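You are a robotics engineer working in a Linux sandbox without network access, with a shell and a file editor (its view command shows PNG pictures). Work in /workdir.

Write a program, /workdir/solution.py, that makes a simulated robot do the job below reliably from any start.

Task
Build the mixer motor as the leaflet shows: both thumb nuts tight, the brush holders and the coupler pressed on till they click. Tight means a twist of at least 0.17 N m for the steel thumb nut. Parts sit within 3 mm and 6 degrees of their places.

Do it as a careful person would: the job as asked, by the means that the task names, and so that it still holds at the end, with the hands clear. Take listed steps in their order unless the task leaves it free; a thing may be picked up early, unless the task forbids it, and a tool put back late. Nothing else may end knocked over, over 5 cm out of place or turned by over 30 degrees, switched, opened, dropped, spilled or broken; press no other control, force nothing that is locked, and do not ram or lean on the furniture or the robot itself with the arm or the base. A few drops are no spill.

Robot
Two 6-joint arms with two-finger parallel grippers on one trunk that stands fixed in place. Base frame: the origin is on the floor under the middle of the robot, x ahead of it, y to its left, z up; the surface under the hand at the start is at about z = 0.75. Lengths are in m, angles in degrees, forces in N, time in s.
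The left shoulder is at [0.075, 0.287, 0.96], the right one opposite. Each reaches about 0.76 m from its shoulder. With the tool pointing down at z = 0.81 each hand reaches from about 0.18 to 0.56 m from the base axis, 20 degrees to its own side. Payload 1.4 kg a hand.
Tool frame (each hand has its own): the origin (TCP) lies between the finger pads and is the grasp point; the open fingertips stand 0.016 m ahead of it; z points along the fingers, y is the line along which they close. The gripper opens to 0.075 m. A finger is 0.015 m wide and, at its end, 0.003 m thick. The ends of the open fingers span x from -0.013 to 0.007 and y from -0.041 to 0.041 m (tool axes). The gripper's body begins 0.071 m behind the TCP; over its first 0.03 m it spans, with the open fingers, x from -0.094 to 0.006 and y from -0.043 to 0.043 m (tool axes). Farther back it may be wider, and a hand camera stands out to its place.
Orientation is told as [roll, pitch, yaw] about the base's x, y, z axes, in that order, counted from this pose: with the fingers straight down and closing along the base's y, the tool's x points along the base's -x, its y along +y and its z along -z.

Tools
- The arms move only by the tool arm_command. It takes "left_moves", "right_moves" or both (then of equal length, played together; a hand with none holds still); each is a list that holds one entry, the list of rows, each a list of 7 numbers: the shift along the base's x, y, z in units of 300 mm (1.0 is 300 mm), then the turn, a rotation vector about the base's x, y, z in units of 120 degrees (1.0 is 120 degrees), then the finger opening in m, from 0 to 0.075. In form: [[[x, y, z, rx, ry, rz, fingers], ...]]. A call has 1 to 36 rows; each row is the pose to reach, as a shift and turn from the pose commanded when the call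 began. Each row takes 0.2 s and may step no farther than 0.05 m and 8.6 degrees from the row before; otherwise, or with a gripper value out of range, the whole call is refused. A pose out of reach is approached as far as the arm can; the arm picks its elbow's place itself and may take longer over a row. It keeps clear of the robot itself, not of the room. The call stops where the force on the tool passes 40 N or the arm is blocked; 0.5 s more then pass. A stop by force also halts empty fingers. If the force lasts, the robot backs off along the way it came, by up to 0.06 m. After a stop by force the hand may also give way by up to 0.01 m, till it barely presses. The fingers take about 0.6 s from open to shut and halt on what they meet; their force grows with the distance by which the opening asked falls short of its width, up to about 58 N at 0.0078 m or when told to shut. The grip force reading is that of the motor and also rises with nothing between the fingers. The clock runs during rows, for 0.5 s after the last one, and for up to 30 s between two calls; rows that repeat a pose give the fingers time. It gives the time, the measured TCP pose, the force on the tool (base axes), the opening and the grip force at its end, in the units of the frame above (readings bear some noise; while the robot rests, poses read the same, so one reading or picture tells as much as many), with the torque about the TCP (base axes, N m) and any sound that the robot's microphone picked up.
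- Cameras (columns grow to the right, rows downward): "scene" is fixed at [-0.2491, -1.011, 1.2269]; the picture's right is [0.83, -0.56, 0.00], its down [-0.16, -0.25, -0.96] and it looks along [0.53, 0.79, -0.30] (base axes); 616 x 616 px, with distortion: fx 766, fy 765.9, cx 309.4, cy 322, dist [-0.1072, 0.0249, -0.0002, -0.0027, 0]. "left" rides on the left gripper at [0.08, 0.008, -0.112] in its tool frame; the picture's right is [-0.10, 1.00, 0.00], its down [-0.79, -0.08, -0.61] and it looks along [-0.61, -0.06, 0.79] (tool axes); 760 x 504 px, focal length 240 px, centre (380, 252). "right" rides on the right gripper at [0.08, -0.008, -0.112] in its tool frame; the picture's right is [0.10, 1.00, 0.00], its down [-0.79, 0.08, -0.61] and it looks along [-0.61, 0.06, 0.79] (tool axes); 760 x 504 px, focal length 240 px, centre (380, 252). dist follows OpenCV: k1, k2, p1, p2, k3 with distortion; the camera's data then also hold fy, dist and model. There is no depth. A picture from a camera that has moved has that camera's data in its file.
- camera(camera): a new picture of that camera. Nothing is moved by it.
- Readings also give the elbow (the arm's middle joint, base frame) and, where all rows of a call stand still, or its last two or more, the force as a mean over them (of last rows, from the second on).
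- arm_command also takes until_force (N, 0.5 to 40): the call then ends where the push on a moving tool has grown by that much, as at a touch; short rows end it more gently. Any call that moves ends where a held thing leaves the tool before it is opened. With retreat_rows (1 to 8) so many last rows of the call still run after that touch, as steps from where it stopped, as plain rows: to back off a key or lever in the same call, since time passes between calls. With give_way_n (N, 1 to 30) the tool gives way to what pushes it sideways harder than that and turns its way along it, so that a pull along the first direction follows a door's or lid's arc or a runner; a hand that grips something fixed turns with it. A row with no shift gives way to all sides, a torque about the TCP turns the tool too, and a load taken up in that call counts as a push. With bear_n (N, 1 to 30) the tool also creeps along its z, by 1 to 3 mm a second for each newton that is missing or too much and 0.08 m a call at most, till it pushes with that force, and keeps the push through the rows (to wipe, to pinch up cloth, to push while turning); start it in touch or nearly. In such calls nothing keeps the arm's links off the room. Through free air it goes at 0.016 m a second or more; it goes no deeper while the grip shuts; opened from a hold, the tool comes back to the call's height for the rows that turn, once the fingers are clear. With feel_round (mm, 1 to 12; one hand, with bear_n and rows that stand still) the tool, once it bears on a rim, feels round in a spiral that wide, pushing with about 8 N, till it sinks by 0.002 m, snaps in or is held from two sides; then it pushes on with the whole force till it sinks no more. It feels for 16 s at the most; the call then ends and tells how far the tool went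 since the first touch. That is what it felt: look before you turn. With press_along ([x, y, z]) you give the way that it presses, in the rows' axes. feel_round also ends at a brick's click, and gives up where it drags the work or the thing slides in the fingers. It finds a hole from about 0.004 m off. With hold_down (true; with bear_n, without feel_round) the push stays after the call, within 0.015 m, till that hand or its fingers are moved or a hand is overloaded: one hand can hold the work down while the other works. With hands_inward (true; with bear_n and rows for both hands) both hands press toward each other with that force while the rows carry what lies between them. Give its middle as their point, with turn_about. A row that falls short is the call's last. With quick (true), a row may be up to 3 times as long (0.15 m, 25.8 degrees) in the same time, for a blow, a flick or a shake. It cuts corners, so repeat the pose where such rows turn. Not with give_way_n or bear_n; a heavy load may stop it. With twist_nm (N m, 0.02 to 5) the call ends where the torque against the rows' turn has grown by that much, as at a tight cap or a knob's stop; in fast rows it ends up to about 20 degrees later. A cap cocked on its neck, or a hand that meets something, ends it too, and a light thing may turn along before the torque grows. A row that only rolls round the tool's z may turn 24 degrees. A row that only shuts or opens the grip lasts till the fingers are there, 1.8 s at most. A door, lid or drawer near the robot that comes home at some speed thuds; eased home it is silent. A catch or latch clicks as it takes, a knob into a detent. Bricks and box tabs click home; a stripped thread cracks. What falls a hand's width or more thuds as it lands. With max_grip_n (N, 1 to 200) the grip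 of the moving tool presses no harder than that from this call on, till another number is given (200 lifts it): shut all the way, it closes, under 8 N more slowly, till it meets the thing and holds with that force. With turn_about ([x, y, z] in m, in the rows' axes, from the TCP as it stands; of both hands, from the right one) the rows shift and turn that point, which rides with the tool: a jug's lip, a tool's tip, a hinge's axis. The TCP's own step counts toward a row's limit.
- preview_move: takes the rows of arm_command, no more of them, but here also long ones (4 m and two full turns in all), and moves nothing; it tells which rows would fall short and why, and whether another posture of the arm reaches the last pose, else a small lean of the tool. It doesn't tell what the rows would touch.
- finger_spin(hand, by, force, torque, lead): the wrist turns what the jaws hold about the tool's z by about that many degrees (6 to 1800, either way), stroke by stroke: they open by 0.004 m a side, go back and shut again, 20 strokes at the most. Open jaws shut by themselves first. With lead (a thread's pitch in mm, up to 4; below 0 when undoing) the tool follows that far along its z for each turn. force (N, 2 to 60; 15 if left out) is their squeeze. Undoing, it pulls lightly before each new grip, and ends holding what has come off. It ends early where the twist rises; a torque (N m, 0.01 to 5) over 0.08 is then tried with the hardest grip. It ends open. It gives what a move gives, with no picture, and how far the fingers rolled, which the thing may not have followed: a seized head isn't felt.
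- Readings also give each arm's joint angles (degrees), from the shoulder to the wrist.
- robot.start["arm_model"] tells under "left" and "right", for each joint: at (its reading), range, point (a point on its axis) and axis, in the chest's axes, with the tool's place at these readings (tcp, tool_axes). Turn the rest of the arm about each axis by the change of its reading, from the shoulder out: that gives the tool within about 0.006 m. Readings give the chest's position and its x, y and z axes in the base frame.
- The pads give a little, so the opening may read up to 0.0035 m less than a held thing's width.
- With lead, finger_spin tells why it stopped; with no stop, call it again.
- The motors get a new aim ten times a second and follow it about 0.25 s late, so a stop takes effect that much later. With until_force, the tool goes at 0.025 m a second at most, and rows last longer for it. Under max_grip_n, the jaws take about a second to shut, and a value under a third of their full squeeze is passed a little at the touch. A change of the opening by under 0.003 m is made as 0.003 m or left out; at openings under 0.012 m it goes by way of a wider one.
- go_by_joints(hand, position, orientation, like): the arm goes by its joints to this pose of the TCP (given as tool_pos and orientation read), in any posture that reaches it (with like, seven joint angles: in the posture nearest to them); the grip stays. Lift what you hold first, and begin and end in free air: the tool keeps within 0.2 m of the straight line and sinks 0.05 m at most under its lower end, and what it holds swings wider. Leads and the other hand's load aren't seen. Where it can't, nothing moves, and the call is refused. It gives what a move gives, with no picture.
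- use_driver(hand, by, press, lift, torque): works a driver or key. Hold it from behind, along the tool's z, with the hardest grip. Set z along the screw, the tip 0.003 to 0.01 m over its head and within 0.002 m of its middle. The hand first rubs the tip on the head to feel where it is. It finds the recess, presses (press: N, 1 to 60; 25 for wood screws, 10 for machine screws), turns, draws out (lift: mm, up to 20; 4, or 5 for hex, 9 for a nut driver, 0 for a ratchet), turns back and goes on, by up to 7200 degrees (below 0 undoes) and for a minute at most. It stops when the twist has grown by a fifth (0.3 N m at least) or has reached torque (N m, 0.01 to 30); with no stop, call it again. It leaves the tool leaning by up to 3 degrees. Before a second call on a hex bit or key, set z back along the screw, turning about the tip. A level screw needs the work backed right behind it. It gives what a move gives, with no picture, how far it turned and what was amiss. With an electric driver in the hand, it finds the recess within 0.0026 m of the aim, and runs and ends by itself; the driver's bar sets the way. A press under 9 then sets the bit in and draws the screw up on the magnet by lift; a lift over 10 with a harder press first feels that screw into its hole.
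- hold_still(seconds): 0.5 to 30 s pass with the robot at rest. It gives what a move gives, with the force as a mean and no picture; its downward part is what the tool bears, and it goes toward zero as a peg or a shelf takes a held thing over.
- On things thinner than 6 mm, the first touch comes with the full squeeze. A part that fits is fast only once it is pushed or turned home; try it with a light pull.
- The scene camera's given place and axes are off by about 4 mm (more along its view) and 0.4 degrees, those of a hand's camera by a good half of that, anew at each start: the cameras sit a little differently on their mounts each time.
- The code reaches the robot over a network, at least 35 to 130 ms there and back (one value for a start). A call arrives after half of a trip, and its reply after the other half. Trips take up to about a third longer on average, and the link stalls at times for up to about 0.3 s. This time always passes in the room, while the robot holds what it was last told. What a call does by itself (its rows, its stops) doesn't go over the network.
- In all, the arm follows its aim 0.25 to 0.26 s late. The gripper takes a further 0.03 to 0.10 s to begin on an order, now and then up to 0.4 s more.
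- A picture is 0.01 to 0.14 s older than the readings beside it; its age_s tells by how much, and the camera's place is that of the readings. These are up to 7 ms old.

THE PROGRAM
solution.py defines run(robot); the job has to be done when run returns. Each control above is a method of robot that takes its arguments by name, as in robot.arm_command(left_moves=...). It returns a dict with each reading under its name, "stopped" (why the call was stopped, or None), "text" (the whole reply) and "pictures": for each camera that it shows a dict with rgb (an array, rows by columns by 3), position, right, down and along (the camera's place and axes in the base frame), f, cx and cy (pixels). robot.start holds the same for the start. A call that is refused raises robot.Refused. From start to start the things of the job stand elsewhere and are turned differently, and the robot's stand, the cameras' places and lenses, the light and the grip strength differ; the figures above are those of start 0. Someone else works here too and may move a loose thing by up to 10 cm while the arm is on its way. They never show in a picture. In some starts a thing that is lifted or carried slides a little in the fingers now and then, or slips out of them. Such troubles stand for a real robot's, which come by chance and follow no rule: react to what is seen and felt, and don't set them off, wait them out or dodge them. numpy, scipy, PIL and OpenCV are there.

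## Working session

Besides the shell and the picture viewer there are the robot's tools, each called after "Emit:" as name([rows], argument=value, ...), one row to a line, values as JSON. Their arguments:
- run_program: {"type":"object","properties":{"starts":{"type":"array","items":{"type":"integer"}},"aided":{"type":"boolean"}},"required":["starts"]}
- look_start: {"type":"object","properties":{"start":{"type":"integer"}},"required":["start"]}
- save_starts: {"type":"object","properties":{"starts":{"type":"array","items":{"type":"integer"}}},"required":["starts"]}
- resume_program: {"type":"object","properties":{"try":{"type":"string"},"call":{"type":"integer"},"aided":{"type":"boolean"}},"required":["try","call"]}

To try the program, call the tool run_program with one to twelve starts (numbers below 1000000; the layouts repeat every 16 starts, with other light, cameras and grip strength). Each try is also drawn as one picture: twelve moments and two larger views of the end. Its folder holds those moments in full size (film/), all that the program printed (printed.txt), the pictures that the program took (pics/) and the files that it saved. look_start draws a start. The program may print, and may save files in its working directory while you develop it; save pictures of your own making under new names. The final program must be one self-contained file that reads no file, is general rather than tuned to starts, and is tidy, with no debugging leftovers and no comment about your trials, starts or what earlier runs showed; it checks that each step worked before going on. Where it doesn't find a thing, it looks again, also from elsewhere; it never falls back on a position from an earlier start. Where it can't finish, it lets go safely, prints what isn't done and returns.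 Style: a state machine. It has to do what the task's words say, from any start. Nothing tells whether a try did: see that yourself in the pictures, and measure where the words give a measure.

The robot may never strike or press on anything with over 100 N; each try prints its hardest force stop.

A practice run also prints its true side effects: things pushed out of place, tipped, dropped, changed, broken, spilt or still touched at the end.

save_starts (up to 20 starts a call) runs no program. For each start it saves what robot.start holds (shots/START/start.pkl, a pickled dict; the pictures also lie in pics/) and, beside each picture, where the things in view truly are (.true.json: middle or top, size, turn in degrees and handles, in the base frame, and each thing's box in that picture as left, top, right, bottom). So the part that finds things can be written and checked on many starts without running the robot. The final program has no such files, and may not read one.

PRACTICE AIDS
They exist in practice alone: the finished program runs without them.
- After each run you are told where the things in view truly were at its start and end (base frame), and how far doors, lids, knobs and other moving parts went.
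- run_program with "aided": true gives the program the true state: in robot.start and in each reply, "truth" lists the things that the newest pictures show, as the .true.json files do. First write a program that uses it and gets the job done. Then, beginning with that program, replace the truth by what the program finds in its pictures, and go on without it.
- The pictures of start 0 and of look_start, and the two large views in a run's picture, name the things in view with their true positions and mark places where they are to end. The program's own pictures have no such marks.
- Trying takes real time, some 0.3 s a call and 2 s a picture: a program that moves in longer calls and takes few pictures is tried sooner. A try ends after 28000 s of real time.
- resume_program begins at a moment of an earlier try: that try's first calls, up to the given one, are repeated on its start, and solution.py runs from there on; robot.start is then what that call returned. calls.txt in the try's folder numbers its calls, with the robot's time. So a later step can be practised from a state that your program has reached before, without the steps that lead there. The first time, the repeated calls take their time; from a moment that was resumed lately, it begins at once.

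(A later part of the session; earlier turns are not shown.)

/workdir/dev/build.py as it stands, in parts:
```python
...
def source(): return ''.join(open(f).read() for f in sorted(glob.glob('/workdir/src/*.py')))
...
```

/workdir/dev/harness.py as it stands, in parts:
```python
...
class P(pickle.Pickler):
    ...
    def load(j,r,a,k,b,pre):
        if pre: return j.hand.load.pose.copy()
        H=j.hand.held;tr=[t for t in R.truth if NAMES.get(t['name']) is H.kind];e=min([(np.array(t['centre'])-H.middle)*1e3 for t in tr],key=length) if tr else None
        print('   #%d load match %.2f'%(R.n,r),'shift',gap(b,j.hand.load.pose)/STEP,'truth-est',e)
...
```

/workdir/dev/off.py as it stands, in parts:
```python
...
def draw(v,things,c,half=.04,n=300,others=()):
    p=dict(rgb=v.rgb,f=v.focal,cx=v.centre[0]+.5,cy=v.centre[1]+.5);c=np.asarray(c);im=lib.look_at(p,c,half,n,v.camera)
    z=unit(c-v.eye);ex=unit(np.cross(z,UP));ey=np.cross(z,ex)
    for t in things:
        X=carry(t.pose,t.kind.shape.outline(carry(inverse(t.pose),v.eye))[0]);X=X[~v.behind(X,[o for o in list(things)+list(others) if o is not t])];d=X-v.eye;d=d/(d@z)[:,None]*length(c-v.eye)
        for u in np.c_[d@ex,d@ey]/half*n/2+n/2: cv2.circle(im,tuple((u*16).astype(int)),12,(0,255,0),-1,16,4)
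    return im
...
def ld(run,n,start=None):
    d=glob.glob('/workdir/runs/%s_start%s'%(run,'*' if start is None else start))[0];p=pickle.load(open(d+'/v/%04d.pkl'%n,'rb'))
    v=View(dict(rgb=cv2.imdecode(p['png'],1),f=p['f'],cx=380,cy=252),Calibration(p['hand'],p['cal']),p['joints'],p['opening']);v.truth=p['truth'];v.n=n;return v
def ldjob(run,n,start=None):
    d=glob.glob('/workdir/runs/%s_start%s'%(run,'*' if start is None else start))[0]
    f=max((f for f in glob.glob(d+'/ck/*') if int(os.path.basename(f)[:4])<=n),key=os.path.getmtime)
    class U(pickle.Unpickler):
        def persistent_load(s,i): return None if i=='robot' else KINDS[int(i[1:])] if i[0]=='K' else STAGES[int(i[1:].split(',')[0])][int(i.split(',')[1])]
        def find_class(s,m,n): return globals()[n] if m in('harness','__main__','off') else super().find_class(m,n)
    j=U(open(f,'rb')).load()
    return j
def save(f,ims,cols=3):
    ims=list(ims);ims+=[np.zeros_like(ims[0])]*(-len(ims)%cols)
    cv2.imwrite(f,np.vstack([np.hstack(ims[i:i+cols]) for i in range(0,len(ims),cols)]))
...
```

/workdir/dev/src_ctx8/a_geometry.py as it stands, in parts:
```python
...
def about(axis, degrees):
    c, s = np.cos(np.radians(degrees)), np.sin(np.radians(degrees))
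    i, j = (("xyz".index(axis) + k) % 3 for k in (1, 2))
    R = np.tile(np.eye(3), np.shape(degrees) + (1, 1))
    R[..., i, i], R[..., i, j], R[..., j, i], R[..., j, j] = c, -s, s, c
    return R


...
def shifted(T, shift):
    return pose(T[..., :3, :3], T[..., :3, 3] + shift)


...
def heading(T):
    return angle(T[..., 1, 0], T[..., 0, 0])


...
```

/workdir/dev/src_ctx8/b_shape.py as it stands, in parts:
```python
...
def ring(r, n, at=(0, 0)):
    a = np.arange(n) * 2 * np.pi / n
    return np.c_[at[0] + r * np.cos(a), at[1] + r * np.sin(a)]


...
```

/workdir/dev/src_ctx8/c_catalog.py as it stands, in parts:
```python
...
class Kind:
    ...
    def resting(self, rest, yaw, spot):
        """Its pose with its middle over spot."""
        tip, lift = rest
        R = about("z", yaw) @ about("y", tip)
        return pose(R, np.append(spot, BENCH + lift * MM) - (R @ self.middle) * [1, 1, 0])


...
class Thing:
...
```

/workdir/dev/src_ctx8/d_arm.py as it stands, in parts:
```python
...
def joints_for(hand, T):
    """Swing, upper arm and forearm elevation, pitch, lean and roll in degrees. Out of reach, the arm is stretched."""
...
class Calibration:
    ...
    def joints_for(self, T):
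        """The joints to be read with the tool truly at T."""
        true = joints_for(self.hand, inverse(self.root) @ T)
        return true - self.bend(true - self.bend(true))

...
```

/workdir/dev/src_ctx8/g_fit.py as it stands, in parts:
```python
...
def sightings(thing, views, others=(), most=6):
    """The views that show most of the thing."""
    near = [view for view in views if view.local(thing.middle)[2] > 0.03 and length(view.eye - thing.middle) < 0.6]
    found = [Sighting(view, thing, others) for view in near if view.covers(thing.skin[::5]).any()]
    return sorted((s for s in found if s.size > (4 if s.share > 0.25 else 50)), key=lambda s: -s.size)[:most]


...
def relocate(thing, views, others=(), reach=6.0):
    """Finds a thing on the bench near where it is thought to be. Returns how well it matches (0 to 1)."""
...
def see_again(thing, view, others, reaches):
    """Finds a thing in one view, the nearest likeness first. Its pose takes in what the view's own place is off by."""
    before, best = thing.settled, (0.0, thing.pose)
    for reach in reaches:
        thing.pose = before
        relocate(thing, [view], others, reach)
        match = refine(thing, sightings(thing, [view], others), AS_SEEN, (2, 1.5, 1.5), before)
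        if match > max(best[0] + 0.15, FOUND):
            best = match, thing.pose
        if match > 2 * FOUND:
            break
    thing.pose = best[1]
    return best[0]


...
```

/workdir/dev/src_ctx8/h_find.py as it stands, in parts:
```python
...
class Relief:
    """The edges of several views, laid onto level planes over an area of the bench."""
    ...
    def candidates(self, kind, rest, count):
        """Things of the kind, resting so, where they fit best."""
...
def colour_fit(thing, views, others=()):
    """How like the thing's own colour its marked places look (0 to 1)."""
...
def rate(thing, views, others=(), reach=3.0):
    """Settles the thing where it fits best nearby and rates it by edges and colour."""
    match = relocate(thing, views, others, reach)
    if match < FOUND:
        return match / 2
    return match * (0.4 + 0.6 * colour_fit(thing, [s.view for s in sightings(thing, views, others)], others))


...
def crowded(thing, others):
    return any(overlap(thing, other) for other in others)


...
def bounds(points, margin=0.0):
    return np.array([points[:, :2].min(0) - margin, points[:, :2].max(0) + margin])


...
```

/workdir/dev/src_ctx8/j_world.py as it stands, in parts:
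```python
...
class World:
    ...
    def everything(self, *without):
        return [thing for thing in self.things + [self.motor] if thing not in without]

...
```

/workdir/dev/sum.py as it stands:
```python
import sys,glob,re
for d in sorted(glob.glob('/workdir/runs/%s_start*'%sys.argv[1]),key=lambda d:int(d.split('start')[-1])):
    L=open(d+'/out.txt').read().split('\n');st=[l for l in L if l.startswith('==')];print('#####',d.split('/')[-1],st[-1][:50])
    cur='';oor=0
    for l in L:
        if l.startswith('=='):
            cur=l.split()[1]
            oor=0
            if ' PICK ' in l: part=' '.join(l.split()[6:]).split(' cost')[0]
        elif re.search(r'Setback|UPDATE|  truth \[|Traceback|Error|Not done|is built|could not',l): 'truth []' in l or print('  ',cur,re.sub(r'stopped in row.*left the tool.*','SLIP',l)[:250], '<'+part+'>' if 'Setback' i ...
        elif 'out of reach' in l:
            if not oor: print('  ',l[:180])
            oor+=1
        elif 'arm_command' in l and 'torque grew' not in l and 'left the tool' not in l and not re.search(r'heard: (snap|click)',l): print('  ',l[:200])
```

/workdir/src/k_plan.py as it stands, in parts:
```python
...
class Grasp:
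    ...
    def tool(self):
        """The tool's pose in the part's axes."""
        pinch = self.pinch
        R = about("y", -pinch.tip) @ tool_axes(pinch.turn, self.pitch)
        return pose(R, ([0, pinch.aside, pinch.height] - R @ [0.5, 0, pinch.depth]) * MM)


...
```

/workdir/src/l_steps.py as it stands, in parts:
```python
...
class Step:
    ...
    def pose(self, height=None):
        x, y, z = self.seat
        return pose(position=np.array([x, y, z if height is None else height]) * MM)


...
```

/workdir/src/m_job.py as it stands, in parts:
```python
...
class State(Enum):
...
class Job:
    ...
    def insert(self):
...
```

```bash
cd /workdir; python3 dev/sum.py 028 | cut -c1-230 | sed -n '70,140p' | grep -v 'truth \[' 
```

```text
##### 028_start44 == #894 FINISH t=1554 real=1752 cpu=77 
   #132 Setback in INSERT: the bearing does not go in <bearing left pitch 4 pinch 0>
   #168 Setback in INSERT: the bearing does not go in <bearing left pitch 4 pinch 0>
   #225 Setback in INSERT: the bearing does not go in <bearing right pitch 16 pinch 0>
   #261    #286 UPDATE lost [] found [] missing ['bearing'] 
   #894 The motor is built. 
##### 028_start45 == #769 FINISH t=1314 real=1635 cpu=70 
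   #78 Setback in INSERT: the bearing does not go in <bearing left pitch 0 pinch 0>
   #116 Setback in INSERT: the bearing does not go in <bearing left pitch 0 pinch 0>
   #716 Setback in BRING: the left hand was stopped: SLIP <fan left pitch 4 pinch 0>
   #717    #725 UPDATE lost [] found [('fan', array([0.31, 0.33, 0.76]), (0, 0))] missing [] 
   #769 The motor is built. 
##### 028_start46 == #609 FINISH t=816 real=837 cpu=49 
   #101 Setback in INSERT: the bearing does not go in <bearing left pitch 0 pinch 0>
   #157 Setback in INSERT: the bearing does not go in <bearing left pitch 0 pinch 0>
   #198 Setback in INSERT: the bearing does not go in <bearing left pitch 0 pinch 0>
   #235    #259 UPDATE lost [] found [] missing ['bearing'] 
   #260 Setback in INSERT: the bearing does not go in <bearing left pitch 0 pinch 0>
   #319 Setback in INSERT: the left hand fell short <bearing left pitch 0 pinch 0>
   #339 Setback in BRING: the left hand fell short <bearing left pitch 0 pinch 0>
   #342 Setback in INSERT: the left hand fell short <bearing left pitch 0 pinch 0>
   #394 Setback in FIND: the left hand fell short <bearing left pitch 0 pinch 0>
   #414 Setback in INSERT: the left hand fell short <bearing left pitch 0 pinch 0>
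   #466 Setback in BRING: the left hand fell short <bearing left pitch 0 pinch 0>
   #469 Setback in INSERT: the bearing does not go in <bearing left pitch 0 pinch 0>
   #524    #548 UPDATE lost [] found [] missing ['bearing'] 
   #549 Setback in INSERT: the left hand fell short <bearing left pitch 0 pinch 0>
   #589 Setback in INSERT: the left hand fell short <bearing left pitch 0 pinch 0>
   #609 Not done: bearing, brush holder, brush holder, brass pillar, brass pillar, stator, armature, blue pillar, blue pillar, bridge, thumb nut, thumb nut, bearing, fan, coupler 
##### 028_start47 == #759 FINISH t=1315 real=1608 cpu=81 
      #704 arm_command {} None ["right hand out of reach, approached as far as the arm can: row 4 (row 4: the arm would meet the robot's body; short by 0.005 m and 1.0 degrees)"]
   #692 Setback in INSERT: the motor is not where it was <coupler right pitch 24 pinch 0>
   #736 Setback in FIND: the right hand fell short <coupler right pitch 24 pinch 0>
   #737    #745 UPDATE lost [] found [] missing ['coupler'] 
   #759 The motor is built. 
```

```bash
cd /workdir; grep -n -A22 '^== #46[0-9] ' runs/028_start47/out.txt | head -5 >/dev/null; grep -B14 'Setback in INSERT: the motor' runs/028_start47/out.txt | cut -c1-220 | head -40; echo; grep -B8 -A3 'Setback in RELEASE' runs/028_start41/out.txt | cut -c1-220; grep -B3 -A6 'thumb nut is not where' runs/028_start41/out.txt | cut -c1-220
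```

```text
   #725 arm_command {} None ["right hand out of reach, approached as far as the arm can: row 2 (row 2: the arm would meet the robot's body; short by 0.006 m and 1.0 degrees)"]
   #726 arm_command {} None ["right hand out of reach, approached as far as the arm can: row 1 (row 1: the arm would meet the robot's body; short by 0.01 m and 2.0 degrees)"]
   #727 arm_command {} None ["right hand out of reach, approached as far as the arm can: row 1 (row 1: the arm would meet the robot's body; short by 0.014 m and 3.0 degrees)"]
   #728 arm_command {} None ["right hand out of reach, approached as far as the arm can: row 1 (row 1: the arm would meet the robot's body; short by 0.017 m and 4.0 degrees)"]
   #729 arm_command {} None ["right hand out of reach, approached as far as the arm can: row 1 (row 1: the arm would meet the robot's body; short by 0.021 m and 4.0 degrees)"]
   #730 arm_command {} None ["right hand out of reach, approached as far as the arm can: row 1 (row 1: the arm would meet the robot's body; short by 0.025 m and 5.0 degrees)"]
   #731 arm_command {} None ["right hand out of reach, approached as far as the arm can: row 1 (row 1: the arm would meet the robot's body; short by 0.028 m and 6.0 degrees)"]
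   #731 push 33 at [ -0.42   0.04 129.56] miss [ 0.32  0.26 -0.57  0.1   0.02 -0.36] F [-0.6  0.  10.6]
   #732 arm_command {} None ["right hand out of reach, approached as far as the arm can: row 1 (row 1: the arm would meet the robot's body; short by 0.003 m and 0.0 degrees)"]
   #732 work () at [ -0.42   0.04 129.56] miss [ 0.32  0.25 -3.    0.1   0.02 -0.36] F [-0.4  0.  10.7]
   #733 load match 0.31 shift [-0.02 -0.01 -0.04  0.    0.09 -0.  ] truth-est [-1.36 -1.14  0.57]
   #733 motor match 0.39 shift [-1.9  -1.88 -0.53 -0.25  0.08 -0.08] part at [  1.73  -0.23 130.14]  coupler (2.9 -1.4 z0 130.0) t2 y-36
   #734 work () at [ -4.01   3.94 131.88] miss [ 5.07  0.09 14.   -0.13 -1.73  0.  ] F [ 3.7  3.  -0.8]
   #735 load match 0.32 shift [ 0.01 -0.   -0.02 -0.   -0.03  0.  ] truth-est [-0.6  -0.11 -0.18]
Setback in INSERT: the motor is not where it was

   #273 work (0.002,) at [ 0.15 -0.69 94.64] miss [ 0.21 -0.69 -0.93 -0.03  0.3  -0.08] F [ 0.6 -0.9 -4.1]
   #274 load match 0.35 shift [-0.02 -0.02  0.15  0.03 -0.31  0.02] truth-est [ 0.41 -0.87 -0.87]
   #274 motor match 0.32 shift [ 0.96  0.91 -0.43 -0.01  0.03  0.02] part at [ 1.05  0.33 94.91]  stator (-0.0 0.0 z0 94.5) t1 y-180
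   #275 work (0.0, 0.005, 1) at [ 0.79  0.12 46.79] miss [ 0.97 -0.07 -3.09  0.33  0.48  0.16] F [-0.4  0.5 -4.3]
   #276 load match 0.36 shift [ 0.52 -0.04 -0.81 -0.05  1.   -0.03] truth-est [ 0.37 -1.13 -1.55]
   #276 motor match 0.26 shift [ 0.12  0.04  0.38  0.02 -0.11 -0.27] part at [ 1.35  0.17 47.21]  stator (-0.0 0.0 z0 46.5) t1 y-180
== #276 RELEASE t=432 real=393 cpu=40 
   #277 fingers 66.0 -> 65.8 0.1
Setback in RELEASE: the motor is not where it was
   TRUTH frame [0.397, 0.047] 175.0 t0: stator (-0.0 0.0 z0 45.5) t0 y-180
== #279 RECOVER t=435 real=396 cpu=40 
== #280 FIND t=436 real=396 cpu=40 
--
   #411 work (0.0, 0.005, 1) at [-0.21  0.21 94.32] miss [-0.04  0.17 -4.32  0.23  0.42  0.04] F [-0.4 -0.4  1.4]
   #412 load match 0.46 shift [ 0.1   0.02 -0.06  0.01  0.57  0.02] truth-est [-0.03 -1.01 -1.71]
   #412 motor match 0.27 shift [ 0.27 -0.03 -0.12 -0.01  0.03  0.01] part at [ 0.21  0.2  94.5 ]  bridge (-1.0 -0.1 z0 92.5) t1 y0
   #413 work (0.002, 0.005, 5) at [ 0.65  0.97 93.23] miss [ 0.83  0.84 -7.23  0.32  0.26  0.29] F [-2.9  2.   2. ]
   #414 load match 0.42 shift [ 0.04  0.05  0.12 -0.01  0.91 -0.13] truth-est [ 0.43 -0.34 -0.32]
   #414 motor match 0.29 shift [-0.89 -0.76 -0.16 -0.03  0.01 -0.13] part at [-0.13  0.14 93.28]  bridge (-1.0 -0.1 z0 92.5) t0 y0
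== #414 RELEASE t=630 real=576 cpu=56 
   #415 fingers 48.0 -> 48.0 0.1
Setback in RELEASE: the motor is not where it was
   TRUTH frame [0.397, 0.047] 175.0 t0: bridge (-1.0 -0.1 z0 91.5) t0 y0
== #417 RECOVER t=633 real=579 cpu=57 
== #418 FIND t=634 real=580 cpu=57 
== #575 PLAN t=972 real=978 cpu=65 
== #575 PICK t=972 real=978 cpu=66 thumb nut right pitch 0 pinch 0 cost 14.6 (array([ 0.6 , -0.24,  0.76]), (0, 0)) -> (40, 0, 99.6)
   #578 SEEN thumb nut match 0.00 shift [0. 0. 0. 0. 0. 0.] truth-est [ 0.69 -0.88  0.18]
Setback in PICK: the thumb nut is not where it was
== #578 RECOVER t=979 real=983 cpu=66 
== #578 FIND t=979 real=983 cpu=66 
   #588 UPDATE lost [] found [('thumb nut', array([ 0.6 , -0.24,  0.76]), (0, 0))] missing []
      truth []
== #588 PLAN t=996 real=995 cpu=67 
== #588 PICK t=996 real=995 cpu=67 thumb nut right pitch 16 pinch 0 cost 16.2 (array([ 0.6 , -0.24,  0.76]), (0, 0)) -> (array([ 0.39, -0.22,  0.76]), (0, 0))
```

```bash
cd /workdir; for s in 41 42 43 44 45 47; do echo -n "$s motor: "; grep -o 'motor match [0-9.]*' runs/028_start$s/out.txt | awk '{print $3}' | sort -n | awk '{a[NR]=$1} END{print a[1],a[2],a[3],a[int(NR*.1)],a[int(NR/2)],a[NR],NR}'; echo -n "   seen: "; grep  'SEEN' runs/028_start$s/out.txt | sed 's/.*SEEN \(.*\) match \([0-9.]*\).*/\2 \1/' | sort -n | head -7 | tr '\n' ';'; echo; echo -n "   fitted: "; grep  'FITTED' runs/028_start$s/out.txt | sed 's/.*FITTED \(.*\) match \([0-9.-]*\).*/\2 \1/' | sort -n | head -8 | tr '\n' ';'; echo; done
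cat > /tmp/d.py <<'E'
import sys; sys.path.insert(0,'/workdir/dev')
from off import *
ims=[]
for s,n in ((41,279),(47,736),(41,578)):
    v=ld('028',n,s);j=ldjob('028',n-1,s);W=j.world
    t=W.motor if n!=578 else [t for t in W.things if t.kind is NUT][0]
    ims.append(cv2.resize(v.rgb[:,:,::-1],(603,400))[:,101:501]);ims.append(draw(v,[t],t.middle,.08 if n!=578 else .03,400))
save('/tmp/x.png',ims[::2]+ims[1::2])
E
python3 /tmp/d.py
```

```text
41 motor: 0.25 0.26 0.27 0.30 0.38 0.59 88
   seen: 0.00 brush holder;0.00 thumb nut;0.28 brush holder;0.34 brush holder;0.38 brush holder;0.39 coupler;0.40 thumb nut;
   fitted: 0.22 brush holder 1;0.22 coupler 1;0.26 armature 1;0.26 thumb nut 1;0.28 brass pillar 1;0.29 bridge 5;0.31 brush holder 1;0.35 blue pillar 1;
42 motor: 0.29 0.29 0.31 0.40 0.52 0.65 139
   seen: 0.37 armature;0.46 brush holder;0.46 brush holder;0.47 stator;0.48 fan;0.49 brush holder;0.51 thumb nut;
   fitted: 0.27 thumb nut 1;0.30 thumb nut 1;0.41 brass pillar 1;0.42 armature 1;0.42 coupler 1;0.43 brass pillar 1;0.46 brush holder 1;0.47 brush holder 1;
43 motor: 0.28 0.28 0.28 0.33 0.43 0.63 132
   seen: 0.34 armature;0.34 thumb nut;0.34 thumb nut;0.39 thumb nut;0.41 thumb nut;0.43 coupler;0.43 thumb nut;
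   fitted: 0.23 brass pillar 1;0.23 coupler 1;0.35 brass pillar 1;0.37 brush holder 1;0.41 bridge 1;0.44 blue pillar 1;0.46 armature 1;0.47 thumb nut 1;
44 motor: 0.31 0.34 0.36 0.42 0.51 0.64 160
   seen: 0.39 thumb nut;0.43 thumb nut;0.47 thumb nut;0.48 brush holder;0.50 coupler;0.52 armature;0.52 brush holder;
   fitted: 0.28 brass pillar 1;0.30 coupler 1;0.31 bearing 1;0.31 bearing 5;0.35 brass pillar 1;0.36 armature 1;0.40 brush holder 1;0.41 thumb nut 1;
45 motor: 0.37 0.39 0.39 0.44 0.58 0.78 122
   seen: 0.44 thumb nut;0.47 thumb nut;0.49 thumb nut;0.50 thumb nut;0.52 brush holder;0.53 coupler;0.56 brush holder;
   fitted: 0.28 brass pillar 1;0.30 thumb nut 1;0.33 brass pillar 1;0.41 coupler 1;0.46 bridge 1;0.48 brush holder 1;0.48 thumb nut 1;0.49 bearing 1;
47 motor: 0.26 0.27 0.30 0.30 0.46 0.59 96
   seen: 0.35 bridge;0.38 bridge;0.43 coupler;0.43 stator;0.44 armature;0.44 brush holder;0.44 stator;
   fitted: 0.26 armature 1;0.31 bearing 1;0.31 thumb nut 1;0.34 thumb nut 1;0.37 brush holder 1;0.40 coupler 1;0.42 bearing 1;0.48 blue pillar 1;Traceback (most recent call last):
  File "/tmp/d.py", line 5, in <module>
    v=ld('028',n,s);j=ldjob('028',n-1,s);W=j.world
  File "/workdir/dev/off.py", line 34, in ld
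    d=glob.glob('/workdir/runs/%s_start%s'%(run,'*' if start is None else start))[0];p=pickle.load(open(d+'/v/%04d.pkl'%n,'rb'))
                                                                                                   ~~~~^^^^^^^^^^^^^^^^^^^^^^^^
FileNotFoundError: [Errno 2] No such file or directory: '/workdir/runs/028_start47/v/0736.pkl'
```

View /tmp/x.png

```text
The path /tmp/x.png does not exist. Please provide a valid path.
```

```bash
cd /workdir; sed -i 's/(47,736)/(47,735)/' /tmp/d.py; python3 /tmp/d.py
```

```text
(no output)
```

View /tmp/x.png

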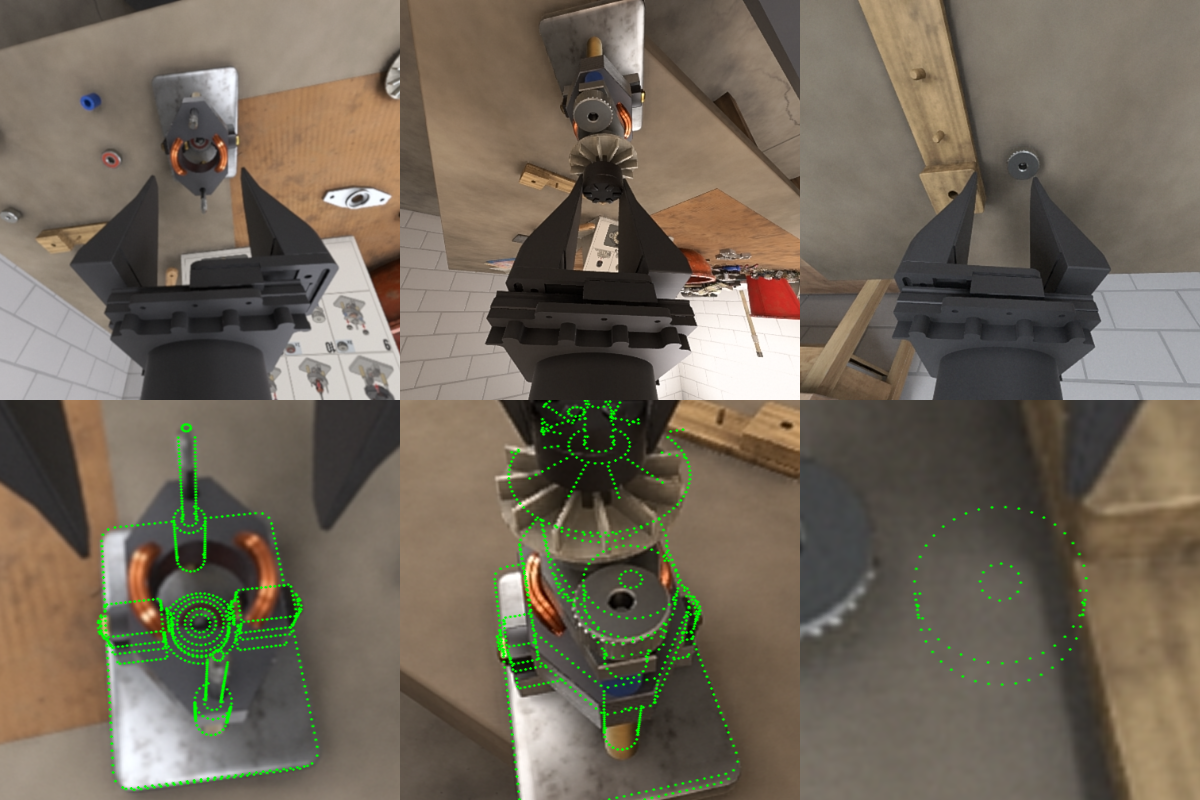

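```bash
cd /workdir; cat > /tmp/d.py <<'E'
import sys; sys.path.insert(0,'/workdir/dev')
from off import *
v=ld('028',578,41);j=ldjob('028',577,41);W=j.world
print(v.joints,v.tool[:3,3],[ (t['name'],t['centre']) for t in v.truth if 'nut' in t['name']],[t.middle*1e3 for t in W.things if t.kind is NUT])
print(j.state,j.move.source.thing.middle)
L=pickle.load(open('runs/028_start41/moves.pkl','rb'))
for l in L:
    if 574<l['n']<581: print(l['n'],l['t'],l['hand'],l['c'][:3,3]*1e3,l['r'][:3,3]*1e3)
E
python3 /tmp/d.py; sed -n '/^== #692/,/^== #736/p' runs/028_start47/out.txt | grep -v 'out of reach' | cut -c1-190 | head -40
```

```text
[   1.08   14.63    6.54    4.88    1.92 -103.47] [ 0.62 -0.24  0.81] [('steel thumb nut', [0.437, 0.044, 0.857]), ('steel thumb nut', [0.604, -0.237, 0.757])] [array([ 603.31, -236.12,  756.82])]
State.PICK [ 0.6  -0.24  0.76]
576 976.0 left [ 232.47  466.68 1002.83] [ 232.7  467.9 1002.6]
577 979.4 right [ 602.71 -237.34  802.92] [ 615.6 -241.2  818.4]
579 983.7 right [ 504.09 -248.19  902.76] [ 506.3 -250.5  900. ]
== #692 INSERT t=1237 real=1429 cpu=76 
   #693 load match 0.31 shift [-0.03  0.02  0.19  0.01  1.22 -0.  ] truth-est [-2.12 -1.77 -0.79]
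   #693 motor match 0.44 shift [ 1.19  0.53 -1.59  0.36  0.   -0.5 ] part at [  0.03   1.22 156.35]  coupler (3.6 -2.1 z0 155.0) t1 y-36
   #694 arrive miss [-0.04  0.2  -0.62  0.27  0.17  0.18]
   #695 load match 0.35 shift [-0.05 -0.02  0.04 -0.01  0.13  0.01] truth-est [-2.99 -1.5  -1.06]
   #695 motor match 0.43 shift [ 0.44 -0.22  0.06 -0.1  -0.03 -0.05] part at [ -0.38  -0.11 148.55]  coupler (4.3 -1.3 z0 147.0) t2 y-37
   #696 work (0.002,) at [  0.78  -0.17 141.52] miss [-0.46 -0.3  -8.46 -0.38  0.6  -0.01] F [-2.6 -1.4  7.7]
   #697 load match 0.34 shift [ 0.03 -0.03  0.03 -0.   -0.11  0.  ] truth-est [-1.77 -2.13 -0.  ]
   #697 motor match 0.43 shift [-0.66  0.59 -0.36 -0.06  0.08  0.18] part at [  0.58  -1.06 141.84]  coupler (2.8 0.0 z0 141.0) t2 y-37
   #698 work () at [ -0.52  -0.45 144.85] miss [ 0.1   0.77  1.17 -0.27  0.11  0.04] F [-2.1 -0.2 -1.9]
   #699 load match 0.32 shift [-0.01 -0.01 -0.02 -0.01  0.15  0.  ] truth-est [-2.69 -2.84 -1.03]
   #699 motor match 0.43 shift [ 0.04  0.43  0.55  0.08 -0.03 -0.02] part at [ -0.64  -0.65 144.32]  coupler (5.0 -0.6 z0 143.0) t2 y-37
   #700 work (0.0025,) at [  0.85   0.53 133.25] miss [-0.89 -0.56 -0.25 -0.11 -0.06 -0.28] F [1.  0.2 0.1]
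   #701 load match 0.32 shift [ 0.01 -0.01  0.01  0.   -0.08 -0.  ] truth-est [-1.94 -2.7  -0.95]
   #701 motor match 0.40 shift [-0.22 -0.56  0.12 -0.07  0.07 -0.01] part at [  1.15   0.76 133.12]  coupler (2.9 -1.4 z0 132.0) t2 y-37
   #702 work (0.002, 0.002, 2) at [  3.9   -0.81 130.81] miss [-3.04 -1.87 -7.7  -0.79  1.02 -0.34] F [-1.3 -1.4  5.7]
   #703 push 9 at [  0.2   -0.32 130.05] miss [-0.26  0.15 -1.01 -0.15  0.34 -0.1 ] F [-0.8  0.3  8.7]
   #710 push 15 at [ -0.41  -0.42 129.65] miss [ 0.04  0.63 -0.64 -0.07  0.16 -0.3 ] F [ 1.5  0.3 11.3]
   #717 push 21 at [ -0.49  -0.5  129.65] miss [ 0.05  0.73 -0.64 -0.07  0.16 -0.2 ] F [ 0.4  0.6 11.6]
   #724 push 27 at [ -0.49  -0.5  129.65] miss [ 0.05  0.73 -0.64 -0.07  0.16 -0.2 ] F [-0.2 -0.1 12.6]
   #731 push 33 at [ -0.42   0.04 129.56] miss [ 0.32  0.26 -0.57  0.1   0.02 -0.36] F [-0.6  0.  10.6]
   #732 work () at [ -0.42   0.04 129.56] miss [ 0.32  0.25 -3.    0.1   0.02 -0.36] F [-0.4  0.  10.7]
   #733 load match 0.31 shift [-0.02 -0.01 -0.04  0.    0.09 -0.  ] truth-est [-1.36 -1.14  0.57]
   #733 motor match 0.39 shift [-1.9  -1.88 -0.53 -0.25  0.08 -0.08] part at [  1.73  -0.23 130.14]  coupler (2.9 -1.4 z0 130.0) t2 y-36
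   #734 work () at [ -4.01   3.94 131.88] miss [ 5.07  0.09 14.   -0.13 -1.73  0.  ] F [ 3.7  3.  -0.8]
   #735 load match 0.32 shift [ 0.01 -0.   -0.02 -0.   -0.03  0.  ] truth-est [-0.6  -0.11 -0.18]
Setback in INSERT: the motor is not where it was
== #735 RECOVER t=1280 real=1534 cpu=79 
== #736 FIND t=1281 real=1537 cpu=79 
```

```bash
cd /workdir; cat > /tmp/d.py <<'E'
import sys; sys.path.insert(0,'/workdir/dev')
from off import *
def views(run,s,a,b): return [ld(run,int(f[-8:-4]),s) for f in sorted(glob.glob(f'/workdir/runs/{run}_start{s}/v/*')) if a<=int(f[-8:-4])<=b]
V=views('028',40,321,330);j=ldjob('028',381,40);W=j.world
tr=[t for v in V for t in v.truth if t['name']=='armature'][-1];print(tr,len(V))
V2=views('028',40,331,380)
for VV in (V,V2):
  r=Relief(VV,bounds(np.array([tr['centre']]),.15))
  for t in r.candidates(ARMATURE,(90,17),4): print(t.middle*1e3,heading(t.pose@pose(about('y',-90))),crowded(t,W.everything()),rate(t,VV,W.everything()),t.middle*1e3)
t=r.candidates(ARMATURE,(90,17),4)[0];rate(t,V2,W.everything())
save('/tmp/x.png',[draw(s.view,[t],tr['centre'],.08,400) for s in sightings(t,V+V2)[:3]])
E
python3 /tmp/d.py
```

```text
{'name': 'armature', 'centre': [0.371, -0.198, 0.768], 'size': [0.035, 0.035, 0.123], 'yaw': 173.0, 'tilt': 90, 'foot_top_z': [0.744, 0.791]} 5
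[ 371. -198.  767.] -94.28569697134361 False 0.1478059774828106 [ 370.89 -197.79  766.78]
[ 419. -340.  767.] 14.285713713398755 True 0.05889257330399097 [ 417.99 -342.8   766.98]
[ 469. -280.  767.] 88.57142739139421 True 0.03938762453551259 [ 468.25 -283.02  766.98]
[ 359. -270.  767.] 79.99999719448569 True 0.03752648934841949 [ 359.29 -269.28  766.92]
[ 371. -198.  767.] -94.28569697134361 False 0.13144437534092066 [ 371.2  -198.32  766.81]
[ 359. -272.  767.] 79.99999719448569 True 0.03155605555409187 [ 359.95 -271.94  766.91]
[ 479. -220.  767.] -91.428547024906 True 0.0376668123137723 [ 489.84 -216.5   766.94]
[ 473. -122.  767.] -105.71427144665131 True 0.03277878048315725 [ 484.62 -125.11  767.06]
```

View /tmp/x.png

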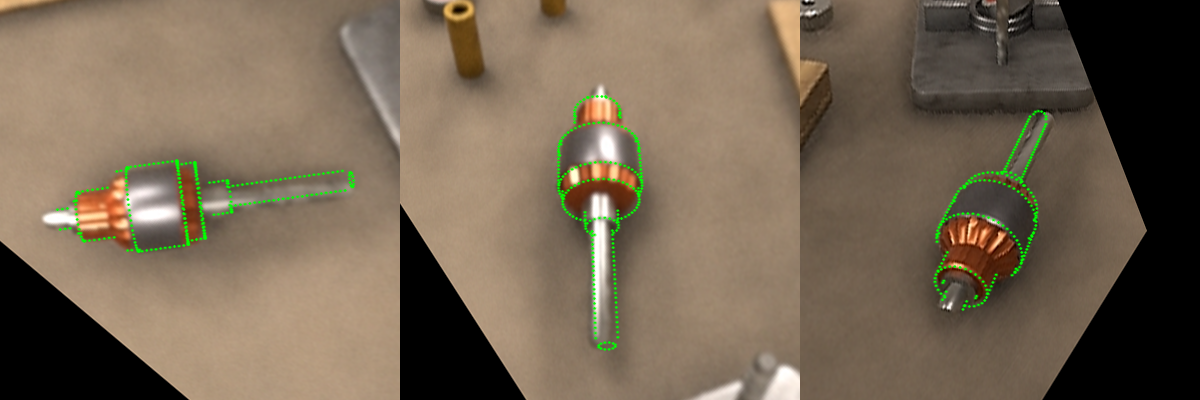

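```bash
cd /workdir; cat > /tmp/d.py <<'E'
import sys; sys.path.insert(0,'/workdir/dev')
from off import *
def views(run,s,a,b): return [ld(run,int(f[-8:-4]),s) for f in sorted(glob.glob(f'/workdir/runs/{run}_start{s}/v/*')) if a<=int(f[-8:-4])<=b]
V=views('028',40,321,380)
t=Thing(ARMATURE,ARMATURE.resting((90,17),-94,(.371,-.198)),(90,17));print(relocate(t,V,[],3))
cases=[(t,[s.view for s in sightings(t,V)])]
for s in (41,42,43,44):
    V=views('028',s,0,55);W=ldjob('028',56,s).world;t=[t for t in W.things if t.kind is ARMATURE][0];print(relocate(t,V,[],3));cases.append((t,[s.view for s in sightings(t,V)]))
sh=ARMATURE.shape
for name,m in dict(old=[(11,63)],top=[(11,61)],side=[(15.4,57.5)],comm=[(10,20)],all=[(11,61),(15.4,57.5),(10,20)]).items():
    sh.marks=np.array([[*c,z] for r,z in m for c in ring(r,12)])*MM
    print(name,np.array([colour_fit(t,V) for t,V in cases]))
t,V=cases[0]
ims=[draw(v,[],t.middle,.07,600) for v in V[:1]]+[draw(v,[t],t.middle,.07,600) for v in V[:1]]
save('/tmp/x.png',[im[200:400] for im in ims],1)
E
python3 /tmp/d.py
```

```text
0.21429644167875672
0.0744263394857485
0.12192396641272318
0.16344550853258033
0.15256551884601016
old [0.29 0.22 0.42 0.43 0.63]
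top [0.33 0.28 0.49 0.49 0.66]
side [0.69 0.05 0.21 0.28 0.22]
comm [0.57 0.03 0.27 0.28 0.31]
all [0.66 0.17 0.4  0.33 0.62]
```

View /tmp/x.png

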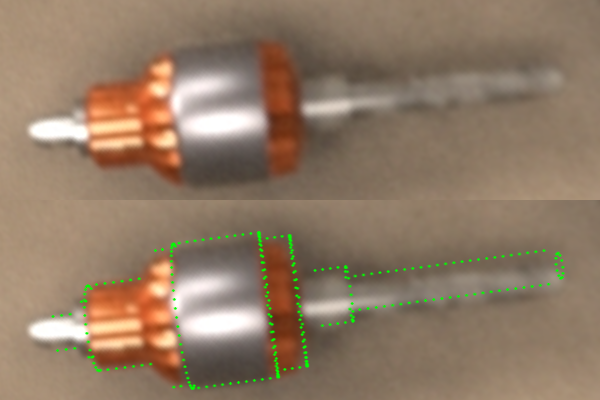

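```bash
cd /workdir; cat > /tmp/d.py <<'E'
import sys; sys.path.insert(0,'/workdir/dev')
from off import *
import off,re,collections
off.FOUND=0.0
res=collections.defaultdict(list);rng=np.random.default_rng(0)
for s in map(int,sys.argv[1:]):
    txt=open(f'runs/028_start{s}/out.txt').read()
    for n,name in re.findall(r'#(\d+) SEEN ([a-z ]+) match',txt)+[(n,'motor') for n in re.findall(r'#(\d+) motor match',txt)[::5]]:
        n=int(n);v=ld('028',n,s);j=ldjob('028',n-1,s);W=j.world
        if name=='motor': t=W.motor
        else: t=j.move.source.thing if j.state is State.PICK else j.move.target.thing
        for k in range(4):
            d=rng.uniform(0,7);u=Thing(t.kind,shifted(t.settled,rng.uniform(.03,.06)*np.array([np.cos(d),np.sin(d),0])),t.rest)
            if name!='motor' and crowded(u,W.everything()+[t]): continue
            ms=[]
            for reach in ((4,),(16,)) if name=='motor' else ((3,),(8,)):
                w=Thing(u.kind,u.pose,u.rest);ms.append(see_again(w,v,W.everything(t),reach))
            res[name].append(ms)
for k,r in res.items(): print(k,len(r),np.percentile(r,[50,90,97,100],axis=0).T.ravel())
E
sed -i 's/best\[0\] + 0.15, FOUND/best[0] + 0.15 * bool(best[0]), FOUND/' src/g_fit.py; (python3 /tmp/d.py 41 42 43 >/tmp/o1 & python3 /tmp/d.py 44 45 47 > /tmp/o2; wait); cat /tmp/o1 /tmp/o2
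```

```text
brush holder 96 [0.02 0.11 0.14 0.38 0.03 0.1  0.17 0.2 ]
blue pillar 32 [0.01 0.07 0.13 0.21 0.   0.1  0.22 0.22]
bearing 37 [0.   0.04 0.04 0.07 0.01 0.03 0.04 0.07]
brass pillar 36 [0.01 0.05 0.08 0.14 0.01 0.07 0.19 0.25]
armature 10 [0.03 0.11 0.12 0.13 0.03 0.09 0.11 0.11]
bridge 16 [0.04 0.07 0.09 0.1  0.04 0.09 0.1  0.1 ]
thumb nut 61 [0.01 0.04 0.08 0.17 0.01 0.05 0.08 0.19]
fan 12 [0.05 0.1  0.1  0.11 0.09 0.11 0.11 0.11]
coupler 12 [0.02 0.04 0.06 0.07 0.03 0.04 0.05 0.06]
motor 292 [0.06 0.11 0.14 0.19 0.07 0.14 0.18 0.23]
bearing 49 [0.02 0.05 0.08 0.11 0.02 0.05 0.09 0.11]
thumb nut 37 [0.01 0.04 0.11 0.12 0.01 0.06 0.09 0.1 ]
brass pillar 30 [0.01 0.09 0.11 0.11 0.02 0.11 0.15 0.16]
brush holder 91 [0.02 0.08 0.13 0.15 0.02 0.09 0.14 0.18]
armature 12 [0.03 0.09 0.13 0.14 0.06 0.09 0.12 0.13]
blue pillar 21 [0.   0.04 0.05 0.06 0.   0.04 0.04 0.04]
bridge 20 [0.04 0.05 0.07 0.08 0.04 0.06 0.08 0.08]
fan 13 [0.08 0.11 0.15 0.17 0.08 0.1  0.11 0.11]
coupler 9 [0.05 0.11 0.12 0.12 0.06 0.09 0.14 0.16]
motor 308 [0.06 0.11 0.14 0.21 0.08 0.13 0.17 0.22]
```

```bash
cd /workdir; sed -n '/^== #736/,/^== #746/p' runs/028_start47/out.txt | cut -c1-250 | head; cat > /tmp/d.py <<'E'
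import sys; sys.path.insert(0,'/workdir/dev')
from off import *
L=pickle.load(open('runs/028_start47/moves.pkl','rb'))
for l in L:
    if 732<l['n']<739: print(l['n'],l['t'],l['hand'],l['c'][:3,3]*1e3,l['r'][:3,3]*1e3,joints_for('right',l['c']),joints_for('right',l['r']),l['F'],l['w'],l['rows'][-1][:3,3])
E
python3 /tmp/d.py; grep -h 'out of reach' runs/02[5-8]_*/out.txt | sed 's/.*(row [0-9]*: //; s/;.*//' | sort | uniq -c
```

```text
== #736 FIND t=1281 real=1537 cpu=79 
Setback in FIND: the right hand fell short
== #737 RECOVER t=1283 real=1542 cpu=79 
== #737 FIND t=1283 real=1542 cpu=79 
   #745 UPDATE lost [] found [] missing ['coupler']
      truth []
== #745 PLAN t=1294 real=1554 cpu=79 
== #745 BRING t=1294 real=1554 cpu=80 
== #746 INSERT t=1298 real=1558 cpu=80 
734 1279.5 right [ 271.56 -198.22  916.92] [ 266.4 -198.2  902.8] [ 23.77 111.84 -12.17  26.11   3.29   2.18] [ 23.67 110.61 -15.58  24.58   4.09   1.94] [ 3.7  3.  -0.8] 0.0287 [ 0.27 -0.2   0.92]
736 1280.6 right [ 266.47 -198.39  925.65] [ 264.  -198.8  910. ] [ 23.61 111.93  -9.75  24.58   4.11   1.99] [ 23.44 110.4  -13.68  23.26   4.55   1.99] [ 4.5  3.3 -1.6] 0.0287 [ 0.27 -0.2   0.93]
737 1283.4 right [ 219.61 -122.53  935.3 ] [ 188.1 -138.5  911.8] [ 37.32  94.07 -11.1    1.     1.54 -65.12] [ 33.41  96.32 -18.49  -3.31   9.02 -61.47] [1.7 0.5 0.7] 0.0287 [ 0.22 -0.12  0.94]
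738 1284.6 right [ 219.61 -122.53  935.3 ] [ 218.7 -122.9  935.2] [ 37.32  94.07 -11.1    1.     1.54 -65.12] [ 37.06  94.07 -11.23   0.81   2.04 -64.79] [ 0.1 -0.2 -0.8] 0.0287 [ 0.22 -0.12  0.94]
      4 joint 4 at its end (1 is at the shoulder)
      3 joint 6 at its end (1 is at the shoulder)
     30 the arm would meet the robot's body
```

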